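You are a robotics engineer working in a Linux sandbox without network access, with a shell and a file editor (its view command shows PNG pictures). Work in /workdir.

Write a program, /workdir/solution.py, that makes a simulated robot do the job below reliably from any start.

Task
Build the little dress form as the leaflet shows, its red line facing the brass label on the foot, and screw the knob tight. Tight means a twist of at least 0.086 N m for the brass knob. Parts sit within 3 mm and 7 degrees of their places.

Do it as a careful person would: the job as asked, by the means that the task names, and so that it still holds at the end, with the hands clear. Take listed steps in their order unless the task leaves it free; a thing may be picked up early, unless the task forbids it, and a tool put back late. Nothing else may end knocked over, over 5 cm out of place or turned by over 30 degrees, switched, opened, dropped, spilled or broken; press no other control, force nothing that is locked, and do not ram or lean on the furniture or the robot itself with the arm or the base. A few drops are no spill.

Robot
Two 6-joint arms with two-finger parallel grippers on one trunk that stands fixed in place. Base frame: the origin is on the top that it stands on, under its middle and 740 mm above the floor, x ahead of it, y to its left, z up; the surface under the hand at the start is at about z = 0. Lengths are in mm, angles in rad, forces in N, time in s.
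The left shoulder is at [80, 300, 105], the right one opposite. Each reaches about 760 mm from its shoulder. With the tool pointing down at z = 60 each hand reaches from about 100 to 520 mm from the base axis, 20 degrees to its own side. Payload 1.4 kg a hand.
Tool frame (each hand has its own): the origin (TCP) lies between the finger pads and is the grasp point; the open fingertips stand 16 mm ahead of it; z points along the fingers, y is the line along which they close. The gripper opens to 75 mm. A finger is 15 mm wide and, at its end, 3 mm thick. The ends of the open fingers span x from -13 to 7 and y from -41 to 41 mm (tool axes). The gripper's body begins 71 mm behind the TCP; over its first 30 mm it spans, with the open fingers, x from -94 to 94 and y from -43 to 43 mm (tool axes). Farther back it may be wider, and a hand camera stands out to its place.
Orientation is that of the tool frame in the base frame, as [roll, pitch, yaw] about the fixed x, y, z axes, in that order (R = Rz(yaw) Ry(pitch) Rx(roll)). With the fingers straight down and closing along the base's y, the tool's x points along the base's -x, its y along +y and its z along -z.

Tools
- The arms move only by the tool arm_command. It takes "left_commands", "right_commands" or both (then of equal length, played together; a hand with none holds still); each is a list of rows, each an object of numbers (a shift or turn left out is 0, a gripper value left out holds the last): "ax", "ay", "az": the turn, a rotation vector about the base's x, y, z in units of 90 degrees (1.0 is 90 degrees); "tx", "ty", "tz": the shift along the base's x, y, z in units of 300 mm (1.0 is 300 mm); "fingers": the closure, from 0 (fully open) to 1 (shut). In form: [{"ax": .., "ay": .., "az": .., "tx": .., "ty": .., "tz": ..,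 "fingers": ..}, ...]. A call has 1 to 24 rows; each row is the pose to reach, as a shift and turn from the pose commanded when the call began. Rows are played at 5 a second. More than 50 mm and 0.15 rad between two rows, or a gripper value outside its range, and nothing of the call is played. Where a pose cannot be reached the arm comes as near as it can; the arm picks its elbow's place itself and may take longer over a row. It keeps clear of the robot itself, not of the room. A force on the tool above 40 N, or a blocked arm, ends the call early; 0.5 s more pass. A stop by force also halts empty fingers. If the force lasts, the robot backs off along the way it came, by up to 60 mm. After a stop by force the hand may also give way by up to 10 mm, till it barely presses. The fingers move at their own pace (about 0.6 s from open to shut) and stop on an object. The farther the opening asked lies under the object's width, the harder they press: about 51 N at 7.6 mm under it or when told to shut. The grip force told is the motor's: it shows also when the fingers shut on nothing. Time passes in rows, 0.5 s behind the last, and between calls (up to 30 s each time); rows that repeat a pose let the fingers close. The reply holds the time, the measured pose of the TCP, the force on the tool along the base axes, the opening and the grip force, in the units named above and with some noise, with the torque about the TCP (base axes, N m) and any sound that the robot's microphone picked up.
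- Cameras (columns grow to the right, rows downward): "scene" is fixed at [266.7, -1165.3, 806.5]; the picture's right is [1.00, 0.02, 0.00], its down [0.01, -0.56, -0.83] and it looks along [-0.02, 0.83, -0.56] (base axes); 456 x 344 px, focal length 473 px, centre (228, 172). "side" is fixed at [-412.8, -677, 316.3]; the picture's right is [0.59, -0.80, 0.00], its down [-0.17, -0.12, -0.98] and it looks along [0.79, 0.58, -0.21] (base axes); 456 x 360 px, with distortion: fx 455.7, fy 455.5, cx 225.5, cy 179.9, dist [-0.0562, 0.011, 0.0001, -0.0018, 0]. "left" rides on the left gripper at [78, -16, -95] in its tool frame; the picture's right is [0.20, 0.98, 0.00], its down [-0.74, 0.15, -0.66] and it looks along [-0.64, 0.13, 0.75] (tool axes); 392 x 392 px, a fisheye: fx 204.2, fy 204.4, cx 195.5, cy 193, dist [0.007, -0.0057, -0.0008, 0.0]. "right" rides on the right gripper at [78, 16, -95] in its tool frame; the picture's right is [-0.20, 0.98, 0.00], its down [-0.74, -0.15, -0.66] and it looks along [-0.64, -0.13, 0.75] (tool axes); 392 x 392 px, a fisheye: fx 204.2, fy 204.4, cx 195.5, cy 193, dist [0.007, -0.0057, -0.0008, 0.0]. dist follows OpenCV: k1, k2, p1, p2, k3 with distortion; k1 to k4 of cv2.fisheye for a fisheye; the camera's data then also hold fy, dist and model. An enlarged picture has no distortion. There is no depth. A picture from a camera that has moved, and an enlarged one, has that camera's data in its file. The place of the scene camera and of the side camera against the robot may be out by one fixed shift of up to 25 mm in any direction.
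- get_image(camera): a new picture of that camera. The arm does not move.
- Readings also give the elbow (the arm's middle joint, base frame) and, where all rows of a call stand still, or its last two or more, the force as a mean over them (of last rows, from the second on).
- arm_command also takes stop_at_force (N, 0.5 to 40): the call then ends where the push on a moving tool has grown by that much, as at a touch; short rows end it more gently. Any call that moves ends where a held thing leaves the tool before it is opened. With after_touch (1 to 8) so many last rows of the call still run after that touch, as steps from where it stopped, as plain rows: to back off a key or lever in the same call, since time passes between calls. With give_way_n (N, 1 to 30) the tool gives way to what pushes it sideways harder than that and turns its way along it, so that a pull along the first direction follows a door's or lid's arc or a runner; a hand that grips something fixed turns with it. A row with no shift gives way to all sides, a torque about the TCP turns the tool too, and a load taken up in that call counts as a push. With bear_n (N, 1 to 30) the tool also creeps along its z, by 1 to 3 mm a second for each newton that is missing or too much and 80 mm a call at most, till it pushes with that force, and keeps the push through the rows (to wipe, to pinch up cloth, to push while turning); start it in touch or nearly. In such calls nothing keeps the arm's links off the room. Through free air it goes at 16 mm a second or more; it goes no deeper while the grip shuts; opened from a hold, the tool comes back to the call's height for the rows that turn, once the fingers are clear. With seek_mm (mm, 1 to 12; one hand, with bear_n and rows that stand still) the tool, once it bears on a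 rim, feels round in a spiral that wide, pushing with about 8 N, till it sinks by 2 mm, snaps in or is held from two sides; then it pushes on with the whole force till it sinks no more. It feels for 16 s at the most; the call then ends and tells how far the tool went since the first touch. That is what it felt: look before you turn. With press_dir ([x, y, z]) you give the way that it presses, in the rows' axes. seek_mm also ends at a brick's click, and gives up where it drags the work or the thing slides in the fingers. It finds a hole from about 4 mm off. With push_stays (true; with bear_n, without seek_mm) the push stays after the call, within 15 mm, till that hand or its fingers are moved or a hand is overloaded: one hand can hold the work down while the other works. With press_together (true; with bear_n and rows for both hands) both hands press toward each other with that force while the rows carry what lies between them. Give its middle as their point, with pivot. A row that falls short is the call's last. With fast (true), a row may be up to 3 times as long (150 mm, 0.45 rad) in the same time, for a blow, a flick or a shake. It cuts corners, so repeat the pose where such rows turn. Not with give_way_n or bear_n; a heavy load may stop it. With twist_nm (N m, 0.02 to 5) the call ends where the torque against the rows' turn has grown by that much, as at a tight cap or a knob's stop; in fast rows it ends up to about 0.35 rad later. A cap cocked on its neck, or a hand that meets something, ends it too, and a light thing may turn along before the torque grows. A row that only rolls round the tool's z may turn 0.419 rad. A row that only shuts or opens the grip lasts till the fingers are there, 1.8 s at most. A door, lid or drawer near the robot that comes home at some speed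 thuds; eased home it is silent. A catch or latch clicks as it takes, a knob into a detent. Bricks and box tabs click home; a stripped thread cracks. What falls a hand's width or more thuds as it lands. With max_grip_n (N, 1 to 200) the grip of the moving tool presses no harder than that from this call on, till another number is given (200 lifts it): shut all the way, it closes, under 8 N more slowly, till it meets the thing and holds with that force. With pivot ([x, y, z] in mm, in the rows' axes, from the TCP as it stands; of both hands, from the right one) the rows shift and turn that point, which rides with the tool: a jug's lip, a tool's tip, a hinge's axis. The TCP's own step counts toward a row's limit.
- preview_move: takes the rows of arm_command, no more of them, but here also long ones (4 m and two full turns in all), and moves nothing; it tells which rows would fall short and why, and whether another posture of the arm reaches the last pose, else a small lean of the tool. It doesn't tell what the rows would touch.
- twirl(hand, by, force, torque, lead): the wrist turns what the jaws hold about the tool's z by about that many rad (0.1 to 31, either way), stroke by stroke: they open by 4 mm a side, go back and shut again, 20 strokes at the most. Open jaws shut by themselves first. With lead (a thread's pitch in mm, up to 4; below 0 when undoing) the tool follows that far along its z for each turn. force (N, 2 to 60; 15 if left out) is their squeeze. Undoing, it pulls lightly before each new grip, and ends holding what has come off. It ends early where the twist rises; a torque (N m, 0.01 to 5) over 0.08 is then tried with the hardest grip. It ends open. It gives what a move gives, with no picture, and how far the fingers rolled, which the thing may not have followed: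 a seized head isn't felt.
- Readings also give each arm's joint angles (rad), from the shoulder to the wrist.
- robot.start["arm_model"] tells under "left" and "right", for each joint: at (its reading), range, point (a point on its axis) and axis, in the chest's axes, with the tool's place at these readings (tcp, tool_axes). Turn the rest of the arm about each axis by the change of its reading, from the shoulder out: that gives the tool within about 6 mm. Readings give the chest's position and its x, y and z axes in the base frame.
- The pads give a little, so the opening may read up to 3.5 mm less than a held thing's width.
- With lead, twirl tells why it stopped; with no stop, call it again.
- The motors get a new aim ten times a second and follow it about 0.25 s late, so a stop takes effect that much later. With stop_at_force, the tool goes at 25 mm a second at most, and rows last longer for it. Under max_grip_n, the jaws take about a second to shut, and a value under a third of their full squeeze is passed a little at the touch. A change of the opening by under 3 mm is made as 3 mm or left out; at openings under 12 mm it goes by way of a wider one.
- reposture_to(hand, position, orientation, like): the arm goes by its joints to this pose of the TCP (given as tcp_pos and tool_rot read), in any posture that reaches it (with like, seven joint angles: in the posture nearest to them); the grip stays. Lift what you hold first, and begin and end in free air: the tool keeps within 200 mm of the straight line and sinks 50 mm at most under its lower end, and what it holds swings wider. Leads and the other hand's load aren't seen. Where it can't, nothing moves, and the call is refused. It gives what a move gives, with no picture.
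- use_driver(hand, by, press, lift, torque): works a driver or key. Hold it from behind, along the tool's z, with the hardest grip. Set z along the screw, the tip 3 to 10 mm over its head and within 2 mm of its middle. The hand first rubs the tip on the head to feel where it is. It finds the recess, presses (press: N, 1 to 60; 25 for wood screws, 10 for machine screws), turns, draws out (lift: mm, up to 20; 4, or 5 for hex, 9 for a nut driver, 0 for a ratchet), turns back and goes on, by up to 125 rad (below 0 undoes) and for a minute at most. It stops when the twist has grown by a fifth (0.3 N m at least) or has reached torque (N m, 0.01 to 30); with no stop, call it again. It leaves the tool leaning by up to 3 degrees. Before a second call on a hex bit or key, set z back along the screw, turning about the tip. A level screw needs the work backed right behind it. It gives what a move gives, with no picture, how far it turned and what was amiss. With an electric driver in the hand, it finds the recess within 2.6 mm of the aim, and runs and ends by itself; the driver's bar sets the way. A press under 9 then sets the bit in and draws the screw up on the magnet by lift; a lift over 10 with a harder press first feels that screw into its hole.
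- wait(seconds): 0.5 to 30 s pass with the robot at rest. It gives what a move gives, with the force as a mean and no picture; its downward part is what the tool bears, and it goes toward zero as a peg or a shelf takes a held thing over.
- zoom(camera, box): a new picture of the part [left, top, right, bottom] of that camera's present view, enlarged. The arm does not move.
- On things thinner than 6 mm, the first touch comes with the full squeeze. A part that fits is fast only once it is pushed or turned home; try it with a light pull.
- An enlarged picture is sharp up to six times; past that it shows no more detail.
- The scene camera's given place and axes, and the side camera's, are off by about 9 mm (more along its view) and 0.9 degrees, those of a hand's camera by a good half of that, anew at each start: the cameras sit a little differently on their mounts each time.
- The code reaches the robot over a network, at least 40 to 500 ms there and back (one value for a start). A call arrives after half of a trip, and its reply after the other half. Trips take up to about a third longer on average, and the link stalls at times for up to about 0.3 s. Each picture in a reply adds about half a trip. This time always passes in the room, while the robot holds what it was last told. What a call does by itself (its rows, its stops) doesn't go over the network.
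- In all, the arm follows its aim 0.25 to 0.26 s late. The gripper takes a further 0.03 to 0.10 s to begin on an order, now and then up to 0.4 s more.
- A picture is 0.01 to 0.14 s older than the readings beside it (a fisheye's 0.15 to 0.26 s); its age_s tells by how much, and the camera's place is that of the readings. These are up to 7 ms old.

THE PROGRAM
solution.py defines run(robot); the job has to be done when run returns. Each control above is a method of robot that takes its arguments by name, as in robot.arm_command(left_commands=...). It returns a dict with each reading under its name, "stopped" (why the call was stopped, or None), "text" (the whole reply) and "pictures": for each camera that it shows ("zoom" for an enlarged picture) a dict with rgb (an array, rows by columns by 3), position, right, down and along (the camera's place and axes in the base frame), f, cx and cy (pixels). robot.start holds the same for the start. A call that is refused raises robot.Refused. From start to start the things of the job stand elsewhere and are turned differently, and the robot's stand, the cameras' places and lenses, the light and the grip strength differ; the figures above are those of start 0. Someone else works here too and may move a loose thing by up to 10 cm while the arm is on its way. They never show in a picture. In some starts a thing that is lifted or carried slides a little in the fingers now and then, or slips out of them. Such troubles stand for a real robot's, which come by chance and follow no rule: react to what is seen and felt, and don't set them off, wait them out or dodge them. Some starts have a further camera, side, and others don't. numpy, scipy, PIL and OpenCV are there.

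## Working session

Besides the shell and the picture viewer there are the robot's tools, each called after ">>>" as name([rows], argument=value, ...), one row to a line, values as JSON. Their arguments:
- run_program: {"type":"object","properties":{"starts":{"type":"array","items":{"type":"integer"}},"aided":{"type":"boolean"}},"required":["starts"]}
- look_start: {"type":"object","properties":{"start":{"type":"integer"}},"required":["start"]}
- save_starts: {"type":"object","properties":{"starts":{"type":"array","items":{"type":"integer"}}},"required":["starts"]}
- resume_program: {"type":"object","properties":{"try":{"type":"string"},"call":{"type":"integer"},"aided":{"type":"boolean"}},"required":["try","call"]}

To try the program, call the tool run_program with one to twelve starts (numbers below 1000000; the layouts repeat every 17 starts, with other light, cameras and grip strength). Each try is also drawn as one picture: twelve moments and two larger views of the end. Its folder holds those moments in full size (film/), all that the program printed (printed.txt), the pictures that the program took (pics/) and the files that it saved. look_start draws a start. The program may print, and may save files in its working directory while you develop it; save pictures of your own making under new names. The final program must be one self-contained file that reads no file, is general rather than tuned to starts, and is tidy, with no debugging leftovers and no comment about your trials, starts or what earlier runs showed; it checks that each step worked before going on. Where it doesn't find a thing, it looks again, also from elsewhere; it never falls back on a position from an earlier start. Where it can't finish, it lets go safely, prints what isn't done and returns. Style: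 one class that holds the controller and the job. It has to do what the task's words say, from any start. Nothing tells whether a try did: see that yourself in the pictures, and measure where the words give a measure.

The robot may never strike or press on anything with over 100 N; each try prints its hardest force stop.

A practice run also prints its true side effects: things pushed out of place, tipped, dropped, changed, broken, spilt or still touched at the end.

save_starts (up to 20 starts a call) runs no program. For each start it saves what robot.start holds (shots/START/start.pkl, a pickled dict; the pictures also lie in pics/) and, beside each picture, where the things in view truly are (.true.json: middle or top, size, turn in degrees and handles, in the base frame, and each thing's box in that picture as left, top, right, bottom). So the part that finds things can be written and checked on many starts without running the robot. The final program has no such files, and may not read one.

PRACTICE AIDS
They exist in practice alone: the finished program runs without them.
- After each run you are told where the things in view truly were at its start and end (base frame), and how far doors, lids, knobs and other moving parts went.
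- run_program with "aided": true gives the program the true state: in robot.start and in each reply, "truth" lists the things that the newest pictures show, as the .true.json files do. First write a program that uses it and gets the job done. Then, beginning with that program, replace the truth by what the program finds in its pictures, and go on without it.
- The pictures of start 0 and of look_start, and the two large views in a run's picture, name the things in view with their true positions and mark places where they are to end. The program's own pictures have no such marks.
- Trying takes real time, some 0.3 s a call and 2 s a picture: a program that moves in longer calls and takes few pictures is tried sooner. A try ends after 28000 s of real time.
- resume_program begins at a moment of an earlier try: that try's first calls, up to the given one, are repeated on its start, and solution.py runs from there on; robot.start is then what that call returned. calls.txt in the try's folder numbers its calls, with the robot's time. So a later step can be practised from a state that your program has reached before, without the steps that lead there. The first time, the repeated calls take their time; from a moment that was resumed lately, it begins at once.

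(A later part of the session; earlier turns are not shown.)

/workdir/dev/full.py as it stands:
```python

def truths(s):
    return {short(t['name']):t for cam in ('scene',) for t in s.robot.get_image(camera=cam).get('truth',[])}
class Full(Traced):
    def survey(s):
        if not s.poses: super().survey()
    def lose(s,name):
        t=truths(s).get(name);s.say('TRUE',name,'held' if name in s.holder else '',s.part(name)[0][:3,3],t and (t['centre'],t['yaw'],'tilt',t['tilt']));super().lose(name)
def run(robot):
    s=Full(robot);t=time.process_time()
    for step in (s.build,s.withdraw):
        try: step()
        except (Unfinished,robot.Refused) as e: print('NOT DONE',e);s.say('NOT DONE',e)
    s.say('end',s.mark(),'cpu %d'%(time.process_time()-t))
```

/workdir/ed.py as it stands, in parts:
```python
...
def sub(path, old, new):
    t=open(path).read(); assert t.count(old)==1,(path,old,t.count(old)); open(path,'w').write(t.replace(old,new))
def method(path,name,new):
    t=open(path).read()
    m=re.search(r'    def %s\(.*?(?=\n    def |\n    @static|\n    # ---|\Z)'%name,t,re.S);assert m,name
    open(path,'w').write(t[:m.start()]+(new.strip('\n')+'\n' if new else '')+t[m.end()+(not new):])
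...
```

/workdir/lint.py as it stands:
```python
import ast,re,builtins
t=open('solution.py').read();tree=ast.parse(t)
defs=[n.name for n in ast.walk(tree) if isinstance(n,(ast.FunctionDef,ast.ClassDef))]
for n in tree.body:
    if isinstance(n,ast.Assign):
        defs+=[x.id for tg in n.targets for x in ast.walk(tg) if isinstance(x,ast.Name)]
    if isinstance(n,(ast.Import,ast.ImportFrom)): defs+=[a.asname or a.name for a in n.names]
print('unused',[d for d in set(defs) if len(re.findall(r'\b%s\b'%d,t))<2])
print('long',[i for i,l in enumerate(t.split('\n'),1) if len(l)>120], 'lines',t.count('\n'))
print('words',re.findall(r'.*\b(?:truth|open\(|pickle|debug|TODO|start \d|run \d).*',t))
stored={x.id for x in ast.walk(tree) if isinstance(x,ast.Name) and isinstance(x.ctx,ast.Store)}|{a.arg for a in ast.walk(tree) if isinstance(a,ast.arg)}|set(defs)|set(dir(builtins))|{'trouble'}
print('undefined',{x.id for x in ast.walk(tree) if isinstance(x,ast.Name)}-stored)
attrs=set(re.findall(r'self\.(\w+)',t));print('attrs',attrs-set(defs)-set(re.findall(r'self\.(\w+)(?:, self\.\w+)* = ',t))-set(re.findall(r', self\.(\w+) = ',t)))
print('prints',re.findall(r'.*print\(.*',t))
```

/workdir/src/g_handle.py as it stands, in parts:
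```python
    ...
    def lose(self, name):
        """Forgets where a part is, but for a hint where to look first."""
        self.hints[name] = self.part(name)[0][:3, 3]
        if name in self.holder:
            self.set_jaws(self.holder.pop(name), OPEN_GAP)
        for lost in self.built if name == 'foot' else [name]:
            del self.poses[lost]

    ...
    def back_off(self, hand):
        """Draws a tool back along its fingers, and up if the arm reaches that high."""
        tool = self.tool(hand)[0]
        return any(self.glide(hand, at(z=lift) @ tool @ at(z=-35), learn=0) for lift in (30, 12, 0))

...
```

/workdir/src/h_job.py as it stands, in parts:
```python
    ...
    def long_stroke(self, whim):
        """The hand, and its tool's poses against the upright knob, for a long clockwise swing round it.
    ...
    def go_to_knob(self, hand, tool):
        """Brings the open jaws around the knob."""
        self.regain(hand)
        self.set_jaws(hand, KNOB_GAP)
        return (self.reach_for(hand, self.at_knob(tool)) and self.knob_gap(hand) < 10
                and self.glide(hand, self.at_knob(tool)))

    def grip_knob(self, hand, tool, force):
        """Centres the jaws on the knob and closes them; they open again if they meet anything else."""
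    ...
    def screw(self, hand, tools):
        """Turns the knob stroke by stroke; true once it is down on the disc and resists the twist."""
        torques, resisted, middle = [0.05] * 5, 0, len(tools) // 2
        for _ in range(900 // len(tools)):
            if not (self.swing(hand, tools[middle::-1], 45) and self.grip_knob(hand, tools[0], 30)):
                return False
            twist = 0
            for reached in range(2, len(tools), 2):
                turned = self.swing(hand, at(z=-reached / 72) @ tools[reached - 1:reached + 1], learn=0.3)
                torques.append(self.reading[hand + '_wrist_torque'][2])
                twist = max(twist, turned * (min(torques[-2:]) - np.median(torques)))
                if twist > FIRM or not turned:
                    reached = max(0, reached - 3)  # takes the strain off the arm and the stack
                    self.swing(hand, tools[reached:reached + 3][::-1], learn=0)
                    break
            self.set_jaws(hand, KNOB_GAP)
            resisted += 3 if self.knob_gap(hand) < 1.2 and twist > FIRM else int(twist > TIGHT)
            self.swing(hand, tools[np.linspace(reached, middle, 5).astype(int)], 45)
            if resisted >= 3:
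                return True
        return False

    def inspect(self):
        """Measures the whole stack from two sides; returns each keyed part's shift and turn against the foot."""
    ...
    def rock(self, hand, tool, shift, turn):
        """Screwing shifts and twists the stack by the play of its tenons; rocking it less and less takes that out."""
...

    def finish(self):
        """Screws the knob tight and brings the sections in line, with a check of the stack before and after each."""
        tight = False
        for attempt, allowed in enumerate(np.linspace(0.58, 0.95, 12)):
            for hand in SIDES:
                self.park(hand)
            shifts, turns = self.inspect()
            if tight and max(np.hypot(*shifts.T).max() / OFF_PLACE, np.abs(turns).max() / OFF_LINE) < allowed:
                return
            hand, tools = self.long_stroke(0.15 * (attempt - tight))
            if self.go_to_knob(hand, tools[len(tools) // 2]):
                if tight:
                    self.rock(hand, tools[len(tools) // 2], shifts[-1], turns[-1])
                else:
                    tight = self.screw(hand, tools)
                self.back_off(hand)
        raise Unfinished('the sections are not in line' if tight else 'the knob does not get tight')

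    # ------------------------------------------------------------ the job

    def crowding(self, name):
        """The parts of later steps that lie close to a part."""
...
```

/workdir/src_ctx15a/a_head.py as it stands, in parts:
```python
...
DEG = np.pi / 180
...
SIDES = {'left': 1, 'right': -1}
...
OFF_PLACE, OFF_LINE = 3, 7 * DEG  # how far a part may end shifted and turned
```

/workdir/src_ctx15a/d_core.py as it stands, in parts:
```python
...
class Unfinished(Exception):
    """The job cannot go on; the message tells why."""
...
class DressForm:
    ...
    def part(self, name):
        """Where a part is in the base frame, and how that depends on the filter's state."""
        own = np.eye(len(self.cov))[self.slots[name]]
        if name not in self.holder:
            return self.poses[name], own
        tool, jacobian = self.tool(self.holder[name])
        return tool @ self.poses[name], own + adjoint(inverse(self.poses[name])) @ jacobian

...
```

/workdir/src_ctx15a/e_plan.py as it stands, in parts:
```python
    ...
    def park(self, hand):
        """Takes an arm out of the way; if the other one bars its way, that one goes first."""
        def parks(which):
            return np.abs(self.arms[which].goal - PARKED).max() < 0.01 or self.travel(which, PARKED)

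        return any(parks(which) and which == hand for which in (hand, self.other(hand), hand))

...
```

View /workdir/v/a.png

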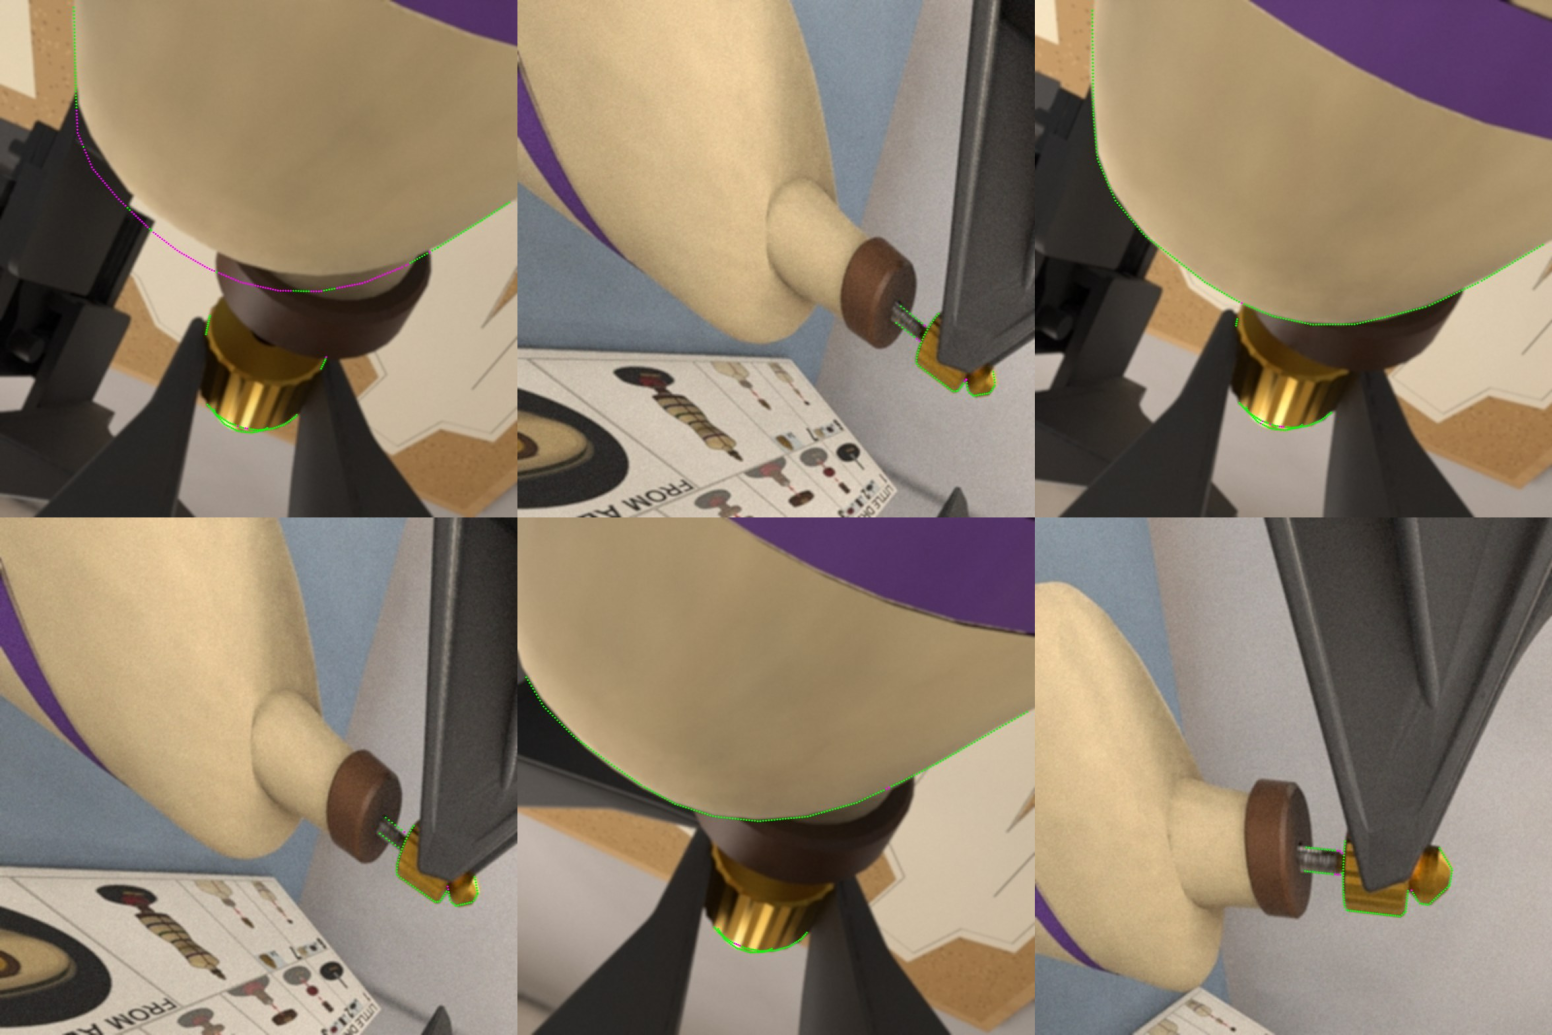

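```bash
cd /workdir && for d in runs/06[69]_start* runs/07[034]_start*; do n=$(grep -c "lower FAILED knob" $d/log.txt); t=$(grep "plan knob" $d/log.txt | grep stack | tail -1 | grep -o 'tilt [0-9-]*'); echo "$t $n"; done | sort -k2n | awk '{a[$2]=a[$2]" "$3} END{for(k in a) print k":"a[k]}' | sort -n; cat runs/06[69]_start*/log.txt runs/07[034]_start*/log.txt | grep -o "lower FAILED [a-z]*" | sort | uniq -c; for d in runs/06[69]_start* runs/07[034]_start*; do grep -o "lower FAILED [a-z]*" $d/log.txt | sort | uniq -c | awk -v d=$d '$1>2{print d,$0}'; done
```

```text
:   
48: 0
54: 0 1
57: 0 0
69: 0 0 0 0 0 0 0 0 0 0 0 0 0 0 0
72: 0 0 0 0 0 0
75: 0 0 0 0
78: 0 0 0 0 0 0 0 0 0 0 1 1
81: 0 0
84: 0
93: 0 0 0
99: 0 0 0
102: 0
108: 0 0
111: 0 0 7
      1 lower FAILED bust
     10 lower FAILED knob
      8 lower FAILED midriff
      1 lower FAILED neck
      1 lower FAILED plate
     18 lower FAILED ring
      2 lower FAILED sleeve
runs/066_start90       4 lower FAILED ring
runs/069_start106       4 lower FAILED midriff
runs/073_start123       4 lower FAILED midriff
runs/074_start138       7 lower FAILED knob
```

```bash
cd /workdir && cp -r src src_ctx15b && cat > p152.py <<'E'
from ed import *
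sub(G,'''        self.hints[name] = self.part(name)[0][:3, 3]
        if name in self.holder:
''','''        print(f'Seeking the {name} again: it', 'has left the hand.' if name in self.holder else 'may have moved.')
        self.hints[name] = self.part(name)[0][:3, 3]
        if name in self.holder:
''')
sub(H,'''"""Turns the knob stroke by stroke; true once it is down on the disc and resists the twist."""''',
 '''"""Turns the knob stroke by stroke till it is down and resists; returns that twist, or 0 if it fails."""''')
sub(H,'''self.grip_knob(hand, tools[0], 30)):
                return False''','''self.grip_knob(hand, tools[0], 30)):
                break''')
sub(H,'''            if resisted >= 3:
                return True
        return False''','''            if resisted >= 3:
                return twist
        return 0''')
method(H,'finish','''
    def finish(self):
        """Screws the knob tight and brings the sections in line, with a check of the stack before and after each."""
        twist = 0
        for attempt, allowed in enumerate(np.linspace(0.58, 0.95, 12)):
            for hand in SIDES:
                self.park(hand)
            shifts, turns = self.inspect()
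            shift, turn = np.hypot(*shifts.T).max(), np.abs(turns).max()
            if twist and max(shift / OFF_PLACE, turn / OFF_LINE) < allowed:
                print(f'Done: knob at {twist:.2f} N m, sections within {shift:.1f} mm and {turn / DEG:.1f} degrees.')
                return
            hand, tools = self.long_stroke(0.15 * (attempt - bool(twist)))
            if self.go_to_knob(hand, tools[len(tools) // 2]):
                if twist:
                    self.rock(hand, tools[len(tools) // 2], shifts[-1], turns[-1])
                else:
                    twist = self.screw(hand, tools)
                self.back_off(hand)
        raise Unfinished('the sections are not in line' if twist else 'the knob does not get tight')
''')
E
PYTHONPATH=. python p152.py && ./mk && python lint.py && sed -n '/def screw/,/def inspect/p' src/h_job.py && ./mk dev/tools.py dev/trace.py dev/full.py
```

```text
unused ['__init__']
long [] lines 2115
words []
undefined set()
attrs set()
prints ["        print(f'Seeking the {name} again: it', 'has left the hand.' if name in self.holder else 'may have moved.')", "                print(f'Done: knob at {twist:.2f} N m, sections within {shift:.1f} mm and {turn / DEG:.1f} degrees.')", '                print(f\'Not done: {trouble}.\', f\'Not on the stack: {", ".join(left)}.\' if left else \'\')']
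    def screw(self, hand, tools):
        """Turns the knob stroke by stroke till it is down and resists; returns that twist, or 0 if it fails."""
        torques, resisted, middle = [0.05] * 5, 0, len(tools) // 2
        for _ in range(900 // len(tools)):
            if not (self.swing(hand, tools[middle::-1], 45) and self.grip_knob(hand, tools[0], 30)):
                break
            twist = 0
            for reached in range(2, len(tools), 2):
                turned = self.swing(hand, at(z=-reached / 72) @ tools[reached - 1:reached + 1], learn=0.3)
                torques.append(self.reading[hand + '_wrist_torque'][2])
                twist = max(twist, turned * (min(torques[-2:]) - np.median(torques)))
                if twist > FIRM or not turned:
                    reached = max(0, reached - 3)  # takes the strain off the arm and the stack
                    self.swing(hand, tools[reached:reached + 3][::-1], learn=0)
                    break
            self.set_jaws(hand, KNOB_GAP)
            resisted += 3 if self.knob_gap(hand) < 1.2 and twist > FIRM else int(twist > TIGHT)
            self.swing(hand, tools[np.linspace(reached, middle, 5).astype(int)], 45)
            if resisted >= 3:
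                return twist
        return 0

    def inspect(self):
```

>>> run_program(starts=[145,146,147,148,149,150,151,152,153,154,155,156], aided=true)

```text
start 145: the program ran to its end; ended at 2156 s after 1351 calls; force stops 0; side effects: none; picture: runs/076_start145/film.png
truly, at the start (base frame, mm): iron foot middle [318.0, -103.0, 42.0], turned 5.0 degrees; felt ring middle [149.0, -372.0, 9.0], turned -1.0 degrees; turned sleeve middle [430.0, -61.0, 18.0], turned 61.0 degrees; oval plate middle [453.0, -164.0, 11.0], turned -78.0 degrees; seat section middle [344.0, 318.0, 18.0], turned 79.0 degrees; hip section middle [502.0, -285.0, 19.0], turned 102.0 degrees; waist section middle [342.0, 209.0, 18.0], turned 164.0 degrees; midriff section middle [420.0, -469.0, 18.0], turned 27.0 degrees; bust section middle [119.0, 146.0, 20.0], turned 149.0 degrees; shoulder section middle [379.0, -303.0, 36.0], turned -97.0 degrees; neck section middle [161.0, -55.0, 9.0], turned 106.0 degrees; neck disc middle [330.0, 34.0, 5.0], turned 172.0 degrees; brass knob middle [393.0, 107.0, 11.0], turned -86.0 degrees; leaflet middle [653.0, 226.0, 133.0], turned -90.0 degrees; figure card middle [658.0, -186.0, 120.0], turned -86.0 degrees
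truly, at the end (base frame, mm): iron foot middle [318.0, -103.0, 42.0], turned 5.0 degrees; felt ring middle [319.0, -103.0, 29.0], turned 118.0 degrees; turned sleeve middle [319.0, -102.0, 56.0], turned 58.0 degrees; oval plate middle [319.0, -102.0, 85.0], turned -175.0 degrees; seat section middle [318.0, -100.0, 104.0], turned 5.0 degrees; hip section middle [318.0, -100.0, 131.0], turned 3.0 degrees; waist section middle [318.0, -101.0, 158.0], turned 2.0 degrees; midriff section middle [319.0, -102.0, 184.0], turned 2.0 degrees; bust section middle [319.0, -104.0, 212.0], turned 3.0 degrees; shoulder section middle [319.0, -103.0, 258.0], turned 5.0 degrees; neck section middle [319.0, -101.0, 262.0], turned 54.0 degrees; neck disc middle [318.0, -101.0, 276.0], turned -141.0 degrees; brass knob middle [319.0, -101.0, 295.0], turned -1.0 degrees
Seeking the knob again: it has left the hand.
Done: knob at 0.18 N m, sections within 0.8 mm and 2.1 degrees.

start 146: the program ran to its end; ended at 2073 s after 1323 calls; force stops 0; side effects: none; picture: runs/076_start146/film.png
truly, at the start (base frame, mm): iron foot middle [134.0, 128.0, 42.0], turned -157.0 degrees; felt ring middle [330.0, -180.0, 9.0], turned -92.0 degrees; turned sleeve middle [267.0, 74.0, 18.0], turned -105.0 degrees; oval plate middle [372.0, -41.0, 11.0], turned -35.0 degrees; seat section middle [244.0, 582.0, 18.0], turned -34.0 degrees; hip section middle [438.0, -158.0, 19.0], turned -77.0 degrees; waist section middle [273.0, 269.0, 18.0], turned -77.0 degrees; midriff section middle [342.0, 110.0, 18.0], turned 116.0 degrees; bust section middle [421.0, 450.0, 20.0], turned 180.0 degrees; shoulder section middle [182.0, -29.0, 36.0], turned -55.0 degrees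; neck section middle [424.0, 114.0, 9.0], turned -75.0 degrees; neck disc middle [160.0, 255.0, 5.0], turned -74.0 degrees; brass knob middle [482.0, 83.0, 11.0], turned -145.0 degrees; leaflet middle [609.0, 470.0, 133.0], turned -90.0 degrees; figure card middle [620.0, -58.0, 120.0], turned -90.0 degrees
truly, at the end (base frame, mm): iron foot middle [134.0, 128.0, 42.0], turned -158.0 degrees; felt ring middle [135.0, 128.0, 29.0], turned -47.0 degrees; turned sleeve middle [134.0, 128.0, 56.0], turned -104.0 degrees; oval plate middle [134.0, 128.0, 85.0], turned 24.0 degrees; seat section middle [135.0, 126.0, 104.0], turned -155.0 degrees; hip section middle [135.0, 126.0, 131.0], turned -158.0 degrees; waist section middle [135.0, 126.0, 158.0], turned -158.0 degrees; midriff section middle [134.0, 128.0, 184.0], turned -158.0 degrees; bust section middle [133.0, 130.0, 212.0], turned -158.0 degrees; shoulder section middle [133.0, 129.0, 258.0], turned -157.0 degrees; neck section middle [133.0, 127.0, 262.0], turned -33.0 degrees; neck disc middle [135.0, 127.0, 276.0], turned -90.0 degrees; brass knob middle [134.0, 127.0, 295.0], turned -126.0 degrees
Seeking the ring again: it may have moved.
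Done: knob at 0.15 N m, sections within 1.1 mm and 1.7 degrees.

start 147: the program ran to its end; ended at 1776 s after 1295 calls; force stops 0; side effects: none; picture: runs/076_start147/film.png
truly, at the start (base frame, mm): iron foot middle [325.0, -13.0, 42.0], turned -88.0 degrees; felt ring middle [316.0, -376.0, 9.0], turned 156.0 degrees; turned sleeve middle [148.0, 212.0, 18.0], turned 122.0 degrees; oval plate middle [409.0, -238.0, 11.0], turned 86.0 degrees; seat section middle [267.0, 452.0, 18.0], turned 150.0 degrees; hip section middle [307.0, -169.0, 19.0], turned -179.0 degrees; waist section middle [186.0, 117.0, 18.0], turned 145.0 degrees; midriff section middle [519.0, -9.0, 18.0], turned -143.0 degrees; bust section middle [424.0, 309.0, 20.0], turned -79.0 degrees; shoulder section middle [182.0, -77.0, 36.0], turned 91.0 degrees; neck section middle [339.0, 255.0, 9.0], turned 159.0 degrees; neck disc middle [382.0, 82.0, 5.0], turned -5.0 degrees; brass knob middle [430.0, 150.0, 11.0], turned -17.0 degrees; figure card middle [550.0, -241.0, 120.0], turned -90.0 degrees; leaflet middle [579.0, 297.0, 133.0], turned -88.0 degrees
truly, at the end (base frame, mm): iron foot middle [325.0, -13.0, 42.0], turned -88.0 degrees; felt ring middle [325.0, -13.0, 29.0], turned -139.0 degrees; turned sleeve middle [325.0, -13.0, 56.0], turned 37.0 degrees; oval plate middle [325.0, -13.0, 85.0], turned 93.0 degrees; seat section middle [327.0, -13.0, 104.0], turned -88.0 degrees; hip section middle [327.0, -13.0, 131.0], turned -90.0 degrees; waist section middle [326.0, -13.0, 158.0], turned -92.0 degrees; midriff section middle [324.0, -13.0, 184.0], turned -91.0 degrees; bust section middle [322.0, -13.0, 212.0], turned -90.0 degrees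; shoulder section middle [323.0, -13.0, 258.0], turned -90.0 degrees; neck section middle [326.0, -14.0, 262.0], turned 145.0 degrees; neck disc middle [324.0, -13.0, 276.0], turned -49.0 degrees; brass knob middle [325.0, -13.0, 295.0], turned -167.0 degrees
Done: knob at 0.22 N m, sections within 1.1 mm and 3.7 degrees.

start 148: the program ran to its end; ended at 1993 s after 1263 calls; force stops 0; side effects: none; picture: runs/076_start148/film.png
truly, at the start (base frame, mm): iron foot middle [184.0, -38.0, 42.0], turned 40.0 degrees; felt ring middle [399.0, -31.0, 9.0], turned 1.0 degrees; turned sleeve middle [241.0, 135.0, 18.0], turned 38.0 degrees; oval plate middle [31.0, -118.0, 11.0], turned 101.0 degrees; seat section middle [241.0, 423.0, 18.0], turned -95.0 degrees; hip section middle [177.0, -370.0, 19.0], turned 145.0 degrees; waist section middle [340.0, 207.0, 18.0], turned -132.0 degrees; midriff section middle [362.0, -274.0, 18.0], turned 52.0 degrees; bust section middle [335.0, 328.0, 20.0], turned -118.0 degrees; shoulder section middle [204.0, -184.0, 36.0], turned 9.0 degrees; neck section middle [105.0, 144.0, 9.0], turned -83.0 degrees; neck disc middle [334.0, 96.0, 5.0], turned 69.0 degrees; brass knob middle [386.0, -115.0, 11.0], turned 68.0 degrees; leaflet middle [559.0, 320.0, 133.0], turned -90.0 degrees; figure card middle [567.0, -195.0, 120.0], turned -92.0 degrees
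truly, at the end (base frame, mm): iron foot middle [184.0, -38.0, 42.0], turned 40.0 degrees; felt ring middle [184.0, -38.0, 29.0], turned -15.0 degrees; turned sleeve middle [184.0, -39.0, 56.0], turned 21.0 degrees; oval plate middle [184.0, -38.0, 85.0], turned -137.0 degrees; seat section middle [182.0, -37.0, 104.0], turned 43.0 degrees; hip section middle [182.0, -37.0, 131.0], turned 41.0 degrees; waist section middle [183.0, -38.0, 158.0], turned 40.0 degrees; midriff section middle [185.0, -39.0, 184.0], turned 40.0 degrees; bust section middle [186.0, -41.0, 212.0], turned 40.0 degrees; shoulder section middle [186.0, -40.0, 258.0], turned 39.0 degrees; neck section middle [185.0, -39.0, 262.0], turned -119.0 degrees; neck disc middle [185.0, -39.0, 276.0], turned 65.0 degrees; brass knob middle [185.0, -38.0, 295.0], turned 109.0 degrees
Done: knob at 0.19 N m, sections within 1.1 mm and 3.7 degrees.

start 149: the program ran to its end; ended at 1946 s after 1357 calls; force stops 0; side effects: none; picture: runs/076_start149/film.png
truly, at the start (base frame, mm): iron foot middle [298.0, 233.0, 42.0], turned -90.0 degrees; felt ring middle [233.0, 15.0, 9.0], turned -71.0 degrees; turned sleeve middle [459.0, 181.0, 18.0], turned 88.0 degrees; oval plate middle [402.0, 84.0, 11.0], turned 103.0 degrees; seat section middle [361.0, 446.0, 18.0], turned -113.0 degrees; hip section middle [132.0, 43.0, 19.0], turned 32.0 degrees; waist section middle [483.0, 303.0, 18.0], turned 51.0 degrees; midriff section middle [260.0, -226.0, 18.0], turned -131.0 degrees; bust section middle [482.0, 444.0, 20.0], turned -92.0 degrees; shoulder section middle [487.0, -88.0, 36.0], turned 2.0 degrees; neck section middle [309.0, 338.0, 9.0], turned 100.0 degrees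; neck disc middle [198.0, 313.0, 5.0], turned 162.0 degrees; brass knob middle [510.0, 85.0, 11.0], turned 115.0 degrees; leaflet middle [659.0, 420.0, 133.0], turned -90.0 degrees; figure card middle [668.0, -142.0, 120.0], turned -93.0 degrees
truly, at the end (base frame, mm): iron foot middle [298.0, 233.0, 42.0], turned -90.0 degrees; felt ring middle [298.0, 233.0, 29.0], turned -26.0 degrees; oval plate middle [297.0, 233.0, 85.0], turned 90.0 degrees; seat section middle [299.0, 232.0, 104.0], turned -91.0 degrees; hip section middle [299.0, 232.0, 131.0], turned -93.0 degrees; waist section middle [298.0, 232.0, 158.0], turned -93.0 degrees; midriff section middle [296.0, 232.0, 184.0], turned -91.0 degrees; bust section middle [294.0, 233.0, 212.0], turned -90.0 degrees; shoulder section middle [295.0, 233.0, 258.0], turned -90.0 degrees; neck section middle [297.0, 233.0, 262.0], turned 129.0 degrees; neck disc middle [298.0, 233.0, 276.0], turned 152.0 degrees; brass knob middle [297.0, 233.0, 295.0], turned 131.0 degrees
Done: knob at 0.16 N m, sections within 1.2 mm and 2.9 degrees.

start 150: the program ran to its end; ended at 1908 s after 1301 calls; force stops 0; side effects: none; picture: runs/076_start150/film.png
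truly, at the start (base frame, mm): iron foot middle [392.0, 109.0, 42.0], turned 81.0 degrees; felt ring middle [175.0, 79.0, 9.0], turned -136.0 degrees; turned sleeve middle [479.0, -9.0, 18.0], turned -49.0 degrees; oval plate middle [259.0, -217.0, 11.0], turned -134.0 degrees; seat section middle [387.0, 436.0, 18.0], turned 118.0 degrees; hip section middle [403.0, -275.0, 19.0], turned -78.0 degrees; waist section middle [204.0, 191.0, 18.0], turned 70.0 degrees; midriff section middle [464.0, -88.0, 18.0], turned 176.0 degrees; bust section middle [268.0, 364.0, 20.0], turned -109.0 degrees; shoulder section middle [294.0, -47.0, 36.0], turned -25.0 degrees; neck section middle [424.0, 230.0, 9.0], turned 68.0 degrees; neck disc middle [410.0, 319.0, 5.0], turned -122.0 degrees; brass knob middle [523.0, 221.0, 11.0], turned -39.0 degrees; leaflet middle [571.0, 523.0, 133.0], turned -89.0 degrees; figure card middle [634.0, -91.0, 120.0], turned -91.0 degrees
truly, at the end (base frame, mm): iron foot middle [392.0, 109.0, 42.0], turned 81.0 degrees; felt ring middle [392.0, 109.0, 29.0], turned -150.0 degrees; turned sleeve middle [392.0, 109.0, 56.0], turned -34.0 degrees; oval plate middle [392.0, 109.0, 85.0], turned -96.0 degrees; seat section middle [390.0, 109.0, 104.0], turned 85.0 degrees; hip section middle [390.0, 109.0, 131.0], turned 83.0 degrees; waist section middle [390.0, 109.0, 158.0], turned 82.0 degrees; midriff section middle [392.0, 109.0, 184.0], turned 83.0 degrees; bust section middle [394.0, 108.0, 212.0], turned 81.0 degrees; shoulder section middle [393.0, 108.0, 258.0], turned 80.0 degrees; neck section middle [391.0, 109.0, 262.0], turned 38.0 degrees; neck disc middle [391.0, 108.0, 276.0], turned -112.0 degrees; brass knob middle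 [391.0, 109.0, 295.0], turned -154.0 degrees
Seeking the plate again: it has left the hand.
Done: knob at 0.15 N m, sections within 1.2 mm and 4.4 degrees.

start 151: the program ran to its end; ended at 2025 s after 1257 calls; force stops 0; side effects: none; picture: runs/076_start151/film.png
truly, at the start (base frame, mm): iron foot middle [274.0, 119.0, 42.0], turned -2.0 degrees; felt ring middle [117.0, 68.0, 9.0], turned 39.0 degrees; turned sleeve middle [452.0, 278.0, 18.0], turned 31.0 degrees; oval plate middle [446.0, -287.0, 11.0], turned -118.0 degrees; seat section middle [336.0, 309.0, 18.0], turned -57.0 degrees; hip section middle [301.0, -14.0, 19.0], turned -163.0 degrees; waist section middle [424.0, -26.0, 18.0], turned -179.0 degrees; midriff section middle [229.0, -156.0, 18.0], turned 15.0 degrees; bust section middle [408.0, 437.0, 20.0], turned -94.0 degrees; shoulder section middle [217.0, -359.0, 36.0], turned 6.0 degrees; neck section middle [205.0, 13.0, 9.0], turned 135.0 degrees; neck disc middle [439.0, 129.0, 5.0], turned -165.0 degrees; brass knob middle [329.0, -89.0, 11.0], turned -165.0 degrees; leaflet middle [605.0, 363.0, 133.0], turned -90.0 degrees; figure card middle [611.0, -60.0, 120.0], turned -86.0 degrees
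truly, at the end (base frame, mm): iron foot middle [274.0, 119.0, 42.0], turned -2.0 degrees; felt ring middle [274.0, 119.0, 29.0], turned 20.0 degrees; turned sleeve middle [274.0, 118.0, 56.0], turned -2.0 degrees; oval plate middle [274.0, 118.0, 85.0], turned 176.0 degrees; seat section middle [274.0, 120.0, 104.0], turned -5.0 degrees; hip section middle [275.0, 120.0, 131.0], turned -7.0 degrees; waist section middle [275.0, 119.0, 158.0], turned -5.0 degrees; midriff section middle [275.0, 117.0, 184.0], turned -3.0 degrees; bust section middle [275.0, 115.0, 212.0], turned -2.0 degrees; shoulder section middle [275.0, 116.0, 258.0], turned -1.0 degrees; neck section middle [275.0, 118.0, 262.0], turned 174.0 degrees; neck disc middle [276.0, 118.0, 276.0], turned -52.0 degrees; brass knob middle [275.0, 118.0, 295.0], turned 116.0 degrees
Seeking the knob again: it has left the hand.
Done: knob at 0.17 N m, sections within 0.8 mm and 4.4 degrees.

start 152: the program ran to its end; ended at 2045 s after 1358 calls; force stops 0; side effects: none; picture: runs/076_start152/film.png
truly, at the start (base frame, mm): iron foot middle [377.0, 244.0, 42.0], turned 0.0 degrees; felt ring middle [473.0, -82.0, 9.0], turned -11.0 degrees; turned sleeve middle [431.0, 485.0, 18.0], turned 114.0 degrees; oval plate middle [416.0, -207.0, 11.0], turned -91.0 degrees; seat section middle [218.0, 269.0, 18.0], turned 9.0 degrees; hip section middle [342.0, 98.0, 19.0], turned -167.0 degrees; waist section middle [455.0, 38.0, 18.0], turned 56.0 degrees; midriff section middle [163.0, -89.0, 18.0], turned -19.0 degrees; bust section middle [502.0, 241.0, 20.0], turned 127.0 degrees; shoulder section middle [209.0, 123.0, 36.0], turned -169.0 degrees; neck section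 middle [532.0, 121.0, 9.0], turned 60.0 degrees; neck disc middle [324.0, 365.0, 5.0], turned -75.0 degrees; brass knob middle [386.0, -70.0, 11.0], turned -138.0 degrees; leaflet middle [663.0, 401.0, 133.0], turned -89.0 degrees; figure card middle [650.0, -97.0, 120.0], turned -97.0 degrees
truly, at the end (base frame, mm): iron foot middle [377.0, 244.0, 42.0], turned 0.0 degrees; felt ring middle [377.0, 244.0, 29.0], turned 39.0 degrees; turned sleeve middle [377.0, 244.0, 56.0], turned 67.0 degrees; oval plate middle [377.0, 244.0, 85.0], turned 3.0 degrees; seat section middle [376.0, 246.0, 104.0], turned 3.0 degrees; hip section middle [376.0, 246.0, 131.0], turned 1.0 degrees; waist section middle [376.0, 245.0, 158.0], turned 0.0 degrees; midriff section middle [376.0, 244.0, 184.0], turned 1.0 degrees; bust section middle [376.0, 242.0, 212.0], turned 0.0 degrees; shoulder section middle [377.0, 243.0, 258.0], turned 0.0 degrees; neck section middle [377.0, 245.0, 262.0], turned 65.0 degrees; neck disc middle [377.0, 244.0, 276.0], turned -11.0 degrees; brass knob middle [377.0, 245.0, 295.0], turned -143.0 degrees
Done: knob at 0.15 N m, sections within 0.7 mm and 1.9 degrees.

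start 153: the program ran to its end; ended at 1990 s after 1344 calls; force stops 0; side effects: none; picture: runs/076_start153/film.png
truly, at the start (base frame, mm): iron foot middle [349.0, -125.0, 42.0], turned 43.0 degrees; felt ring middle [518.0, -171.0, 9.0], turned -58.0 degrees; turned sleeve middle [225.0, -64.0, 18.0], turned 122.0 degrees; oval plate middle [243.0, 67.0, 11.0], turned -122.0 degrees; seat section middle [385.0, 365.0, 18.0], turned 20.0 degrees; hip section middle [407.0, -287.0, 19.0], turned 139.0 degrees; waist section middle [551.0, -76.0, 18.0], turned 98.0 degrees; midriff section middle [185.0, -246.0, 18.0], turned 168.0 degrees; bust section middle [465.0, 114.0, 20.0], turned -89.0 degrees; shoulder section middle [197.0, -402.0, 36.0], turned -118.0 degrees; neck section middle [334.0, 228.0, 9.0], turned 90.0 degrees; neck disc middle [510.0, 232.0, 5.0], turned 18.0 degrees; brass knob middle [377.0, -394.0, 11.0], turned -67.0 degrees; leaflet middle [655.0, 259.0, 133.0], turned -91.0 degrees; figure card middle [667.0, -283.0, 120.0], turned -93.0 degrees
truly, at the end (base frame, mm): iron foot middle [349.0, -125.0, 42.0], turned 42.0 degrees; felt ring middle [349.0, -124.0, 29.0], turned -49.0 degrees; turned sleeve middle [349.0, -125.0, 56.0], turned 131.0 degrees; oval plate middle [349.0, -124.0, 85.0], turned -137.0 degrees; seat section middle [348.0, -122.0, 104.0], turned 44.0 degrees; hip section middle [348.0, -122.0, 131.0], turned 41.0 degrees; waist section middle [349.0, -123.0, 158.0], turned 40.0 degrees; midriff section middle [351.0, -124.0, 184.0], turned 40.0 degrees; bust section middle [352.0, -126.0, 212.0], turned 41.0 degrees; shoulder section middle [352.0, -125.0, 258.0], turned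 43.0 degrees; neck section middle [350.0, -124.0, 262.0], turned 52.0 degrees; neck disc middle [350.0, -124.0, 276.0], turned 119.0 degrees; brass knob middle [350.0, -124.0, 295.0], turned -165.0 degrees
Done: knob at 0.16 N m, sections within 0.5 mm and 1.8 degrees.

start 154: the program ran to its end; ended at 2040 s after 1281 calls; force stops 0; side effects: none; picture: runs/076_start154/film.png
truly, at the start (base frame, mm): iron foot middle [261.0, 35.0, 42.0], turned -140.0 degrees; felt ring middle [528.0, 95.0, 9.0], turned -1.0 degrees; turned sleeve middle [250.0, 184.0, 18.0], turned -48.0 degrees; oval plate middle [228.0, -146.0, 11.0], turned -134.0 degrees; seat section middle [381.0, 430.0, 18.0], turned -6.0 degrees; hip section middle [471.0, -51.0, 19.0], turned 40.0 degrees; waist section middle [434.0, 177.0, 18.0], turned -107.0 degrees; midriff section middle [152.0, -297.0, 18.0], turned 78.0 degrees; bust section middle [328.0, 192.0, 20.0], turned 77.0 degrees; shoulder section middle [419.0, 68.0, 36.0], turned 152.0 degrees; neck section middle [242.0, 334.0, 9.0], turned 20.0 degrees; neck disc middle [392.0, 361.0, 5.0], turned -14.0 degrees; brass knob middle [381.0, -77.0, 11.0], turned 53.0 degrees; leaflet middle [633.0, 379.0, 133.0], turned -85.0 degrees; figure card middle [649.0, -138.0, 120.0], turned -99.0 degrees
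truly, at the end (base frame, mm): iron foot middle [262.0, 35.0, 42.0], turned -141.0 degrees; felt ring middle [261.0, 35.0, 29.0], turned -35.0 degrees; turned sleeve middle [262.0, 35.0, 56.0], turned -52.0 degrees; oval plate middle [262.0, 35.0, 85.0], turned -142.0 degrees; seat section middle [263.0, 34.0, 104.0], turned -141.0 degrees; hip section middle [263.0, 34.0, 131.0], turned -143.0 degrees; waist section middle [263.0, 35.0, 158.0], turned -141.0 degrees; midriff section middle [261.0, 36.0, 184.0], turned -140.0 degrees; bust section middle [261.0, 38.0, 212.0], turned -140.0 degrees; shoulder section middle [262.0, 37.0, 258.0], turned -140.0 degrees; neck section middle [263.0, 36.0, 262.0], turned -74.0 degrees; neck disc middle [263.0, 35.0, 276.0], turned -71.0 degrees; brass knob middle [263.0, 35.0, 295.0], turned 125.0 degrees
Done: knob at 0.22 N m, sections within 0.5 mm and 3.1 degrees.

start 155: the program ran to its end; ended at 2317 s after 1279 calls; force stops 0; side effects: none; picture: runs/076_start155/film.png
truly, at the start (base frame, mm): iron foot middle [324.0, 233.0, 42.0], turned -167.0 degrees; felt ring middle [382.0, 5.0, 9.0], turned 169.0 degrees; turned sleeve middle [426.0, 113.0, 18.0], turned 175.0 degrees; oval plate middle [180.0, -22.0, 11.0], turned -76.0 degrees; seat section middle [360.0, 421.0, 18.0], turned -158.0 degrees; hip section middle [422.0, -152.0, 19.0], turned -18.0 degrees; waist section middle [462.0, 279.0, 18.0], turned -83.0 degrees; midriff section middle [270.0, -158.0, 18.0], turned -13.0 degrees; bust section middle [237.0, 367.0, 20.0], turned -4.0 degrees; shoulder section middle [256.0, -251.0, 36.0], turned -14.0 degrees; neck section middle [211.0, 87.0, 9.0], turned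 -103.0 degrees; neck disc middle [198.0, 214.0, 5.0], turned 35.0 degrees; brass knob middle [481.0, 144.0, 11.0], turned -117.0 degrees; figure card middle [595.0, -188.0, 120.0], turned -93.0 degrees; leaflet middle [643.0, 451.0, 133.0], turned -92.0 degrees
truly, at the end (base frame, mm): iron foot middle [324.0, 233.0, 42.0], turned -167.0 degrees; felt ring middle [324.0, 233.0, 29.0], turned -163.0 degrees; turned sleeve middle [325.0, 233.0, 56.0], turned 178.0 degrees; oval plate middle [324.0, 233.0, 85.0], turned 15.0 degrees; seat section middle [324.0, 231.0, 104.0], turned -167.0 degrees; hip section middle [324.0, 231.0, 131.0], turned -169.0 degrees; waist section middle [324.0, 232.0, 158.0], turned -169.0 degrees; midriff section middle [323.0, 234.0, 184.0], turned -169.0 degrees; bust section middle [323.0, 236.0, 212.0], turned -168.0 degrees; shoulder section middle [323.0, 235.0, 258.0], turned -166.0 degrees; neck section middle [324.0, 233.0, 262.0], turned -41.0 degrees; neck disc middle [323.0, 233.0, 276.0], turned 126.0 degrees; brass knob middle [323.0, 233.0, 295.0], turned 142.0 degrees
Done: knob at 0.17 N m, sections within 0.7 mm and 2.3 degrees.

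start 156: the program ran to its end; ended at 2271 s after 1339 calls; force stops 0; side effects: none; picture: runs/076_start156/film.png
truly, at the start (base frame, mm): iron foot middle [221.0, 195.0, 42.0], turned -150.0 degrees; felt ring middle [489.0, 79.0, 9.0], turned -88.0 degrees; turned sleeve middle [468.0, 207.0, 18.0], turned 9.0 degrees; oval plate middle [223.0, 24.0, 11.0], turned 8.0 degrees; seat section middle [257.0, 469.0, 18.0], turned 86.0 degrees; hip section middle [421.0, -103.0, 19.0], turned -77.0 degrees; waist section middle [398.0, 93.0, 18.0], turned -102.0 degrees; midriff section middle [161.0, -173.0, 18.0], turned -85.0 degrees; bust section middle [379.0, 211.0, 20.0], turned -117.0 degrees; shoulder section middle [280.0, -279.0, 36.0], turned 5.0 degrees; neck section middle [552.0, 155.0, 9.0], turned 63.0 degrees; neck disc middle [305.0, 336.0, 5.0], turned -30.0 degrees; brass knob middle [308.0, 18.0, 11.0], turned 32.0 degrees; leaflet middle [665.0, 429.0, 133.0], turned -90.0 degrees; figure card middle [652.0, -71.0, 120.0], turned -96.0 degrees
truly, at the end (base frame, mm): iron foot middle [221.0, 195.0, 42.0], turned -151.0 degrees; felt ring middle [222.0, 195.0, 29.0], turned -71.0 degrees; turned sleeve middle [221.0, 195.0, 56.0], turned -9.0 degrees; oval plate middle [221.0, 195.0, 85.0], turned 29.0 degrees; seat section middle [222.0, 193.0, 104.0], turned -152.0 degrees; hip section middle [222.0, 193.0, 131.0], turned -154.0 degrees; waist section middle [222.0, 194.0, 158.0], turned -154.0 degrees; midriff section middle [221.0, 196.0, 184.0], turned -154.0 degrees; bust section middle [220.0, 197.0, 212.0], turned -152.0 degrees; shoulder section middle [221.0, 196.0, 258.0], turned -151.0 degrees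; neck section middle [221.0, 195.0, 262.0], turned 44.0 degrees; neck disc middle [222.0, 194.0, 276.0], turned -150.0 degrees; brass knob middle [222.0, 195.0, 295.0], turned 132.0 degrees
Done: knob at 0.18 N m, sections within 0.6 mm and 3.2 degrees.
```

```bash
cd /workdir && ./sm 076; for d in runs/076_start*; do echo "${d##*start}: $(grep inspect $d/log.txt | grep -o 'knob [0-9]*' | tr '\n' ' ') | $(grep stroke $d/log.txt | tail -1 | cut -c8-120) | $(cat $d/printed.txt | tail -1 | cut -c1-24)"; done
```

```text
== 145:   2156 end #1351 cpu 109 |  lose knob x1, pick! x1, rock x1, still_held! x1,
 inspect twists [-0.1 -0.  -2.  -2.1 -1.4 -1.   0.4] [0.43 0.65] max 0.8 knob 354 true [1.   1.91] max 2.2 yaws [0, 0, -2, -3, -3, -2, 0]
== 146:   2072 end #1323 cpu 110 |  confirm! x1, lose ring x1, pick! x1, rock x1, take_view! x6,
 inspect twists [ 1.7  1.6 -0.1 -0.8 -1.  -1.  -0.3] [0.93 0.44] max 1.1 knob 31 true [0.52 0.7 ] max 1.2 yaws [2, 3, 0, 0, 0, 0, 1]
== 147:   1776 end #1295 cpu 115 |  STOPPED x2, rock x1,
 inspect twists [ 1.4 -0.1 -2.5 -3.7 -2.8 -2.6 -2.4] [0.85 0.65] max 1.1 knob 283 true [-0. -0.] max 0.2 yaws [1, 0, -2, -4, -3, -2, -2]
== 148:   1993 end #1263 cpu 113 |  STOPPED x1, move! x1, rock x1, route! x1,
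 inspect twists [ 2.7  3.7  2.1  1.1  1.   0.9 -0.7] [-0.51 -0.86] max 1.1 knob 70 true [ 0.28 -0.82] max 0.9 yaws [3, 3, 1, 0, 0, 0, -1]
== 149:   1946 end #1357 cpu 116 |  move! x1, rock x1,
 inspect twists [ 0.2 -0.9 -2.9 -2.8 -0.6 -0.3  0.3] [-0.09 -0.63] max 1.2 knob 221 true [-0. -1.] max 1.4 yaws [0, -1, -3, -3, -1, 0, 0]
== 150:   1908 end #1301 cpu 118 |  SOUND x1, STOPPED x3, lose plate x1, move! x1, pick! x1, rock x1, still_held! x1,
 inspect twists [ 3.8  4.4  1.6  1.3  1.7 -0.  -1.2] [-0.8   0.88] max 1.2 knob 126 true [-0.8   0.86] max 1.2 yaws [3, 4, 2, 1, 2, 0, -1]
== 151:   2025 end #1257 cpu 107 |  STOPPED x4, lose knob x1, move! x1, pick! x1, rock x1, route! x1, still_held! x1,
 inspect twists [-2.5 -2.9 -4.4 -2.2 -0.4  0.2  0.3] [ 0.65 -0.5 ] max 0.8 knob 117 true [ 1.07 -0.96] max 1.6 yaws [-2, -3, -5, -3, -1, 0, 1]
== 152:   2045 end #1358 cpu 125 |  STOPPED x1, rock x1,
 inspect twists [ 1.9  1.6 -0.2 -0.9 -0.6 -0.9 -1.6] [0.42 0.49] max 0.7 knob 217 true [0. 1.] max 1.4 yaws [3, 3, 1, 0, 1, 0, 0]
== 153:   1990 end #1344 cpu 122 |  STOPPED x2, rock x1,
 inspect twists [ 1.8  1.7 -0.3 -1.1 -1.  -0.2  1. ] [ 0.27 -0.24] max 0.5 knob 152 true [ 2.19 -0.01] max 2.2 yaws [1, 2, -1, -2, -2, -1, 1]
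== 154:   2040 end #1281 cpu 114 |  STOPPED x3, rock x1,
 inspect twists [-1.8 -1.1 -3.1 -1.   0.7  0.2 -0.4] [0.02 0.54] max 0.5 knob 265 true [-1.29  0.45] max 1.4 yaws [-1, 0, -2, 0, 1, 1, 1]
== 155:   2317 end #1279 cpu 116 |  STOPPED x1, rock x1,
 inspect twists [ 1.7  0.5 -1.9 -2.3 -2.  -0.9  0.5] [ 0.49 -0.05] max 0.7 knob 308 true [ 0.49 -0.17] max 0.8 yaws [2, 0, -2, -2, -2, -1, 1]
== 156:   2270 end #1339 cpu 112 |  STOPPED x1, rock x1, take_view! x4,
 inspect twists [-0.5 -0.8 -2.7 -3.  -3.2 -1.8 -0.5] [-0.11  0.54] max 0.6 knob 283 true [-0.48  1.13] max 1.2 yaws [0, -1, -3, -3, -3, -1, 0]
145: knob 14 knob 353 knob 354  |   stroke 15 11 16 28 23 F [-0.5, -0.5, 0.9] | Done: knob at 0.18 N m, 
146: knob 47 knob 31 knob 31  |   stroke 5 6 6 6 14 17 18 19 25 F [0.5, -1.7, -0.2] | Done: knob at 0.15 N m, 
147: knob 301 knob 283 knob 283  |   stroke 3 7 7 7 14 15 14 27 28 F [-2.3, -0.3, -0.3] | Done: knob at 0.22 N m, 
148: knob 89 knob 71 knob 70  |   stroke 7 6 7 8 15 14 26 23 F [-1.4, 0.1, 1.2] | Done: knob at 0.19 N m, 
149: knob 243 knob 220 knob 221  |   stroke 5 6 20 26 F [1.9, 2.8, 0.0] | Done: knob at 0.16 N m, 
150: knob 138 knob 127 knob 126  |   stroke 1 1 6 5 10 8 15 19 22 F [-2.4, -0.7, -0.4] | Done: knob at 0.15 N m, 
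151: knob 138 knob 117 knob 117  |   stroke 9 13 19 22 28 F [0.0, -1.9, -0.6] | Done: knob at 0.17 N m, 
152: knob 236 knob 217 knob 217  |   stroke 18 25 13 19 28 F [-0.1, -1.7, -1.9] | Done: knob at 0.15 N m, 
153: knob 166 knob 152 knob 152  |   stroke 3 2 5 10 17 16 20 22 F [-3.0, 0.9, -0.8] | Done: knob at 0.16 N m, 
154: knob 285 knob 265 knob 265  |   stroke 8 5 6 8 14 17 13 26 28 F [1.3, -2.2, -3.4] | Done: knob at 0.22 N m, 
155: knob 326 knob 308 knob 308  |   stroke 6 3 9 9 12 16 21 28 F [-0.1, -2.5, 0.1] | Done: knob at 0.17 N m, 
156: knob 300 knob 283 knob 283  |   stroke 7 9 12 16 24 22 F [-0.3, -2.9, 0.2] | Done: knob at 0.18 N m, 
```

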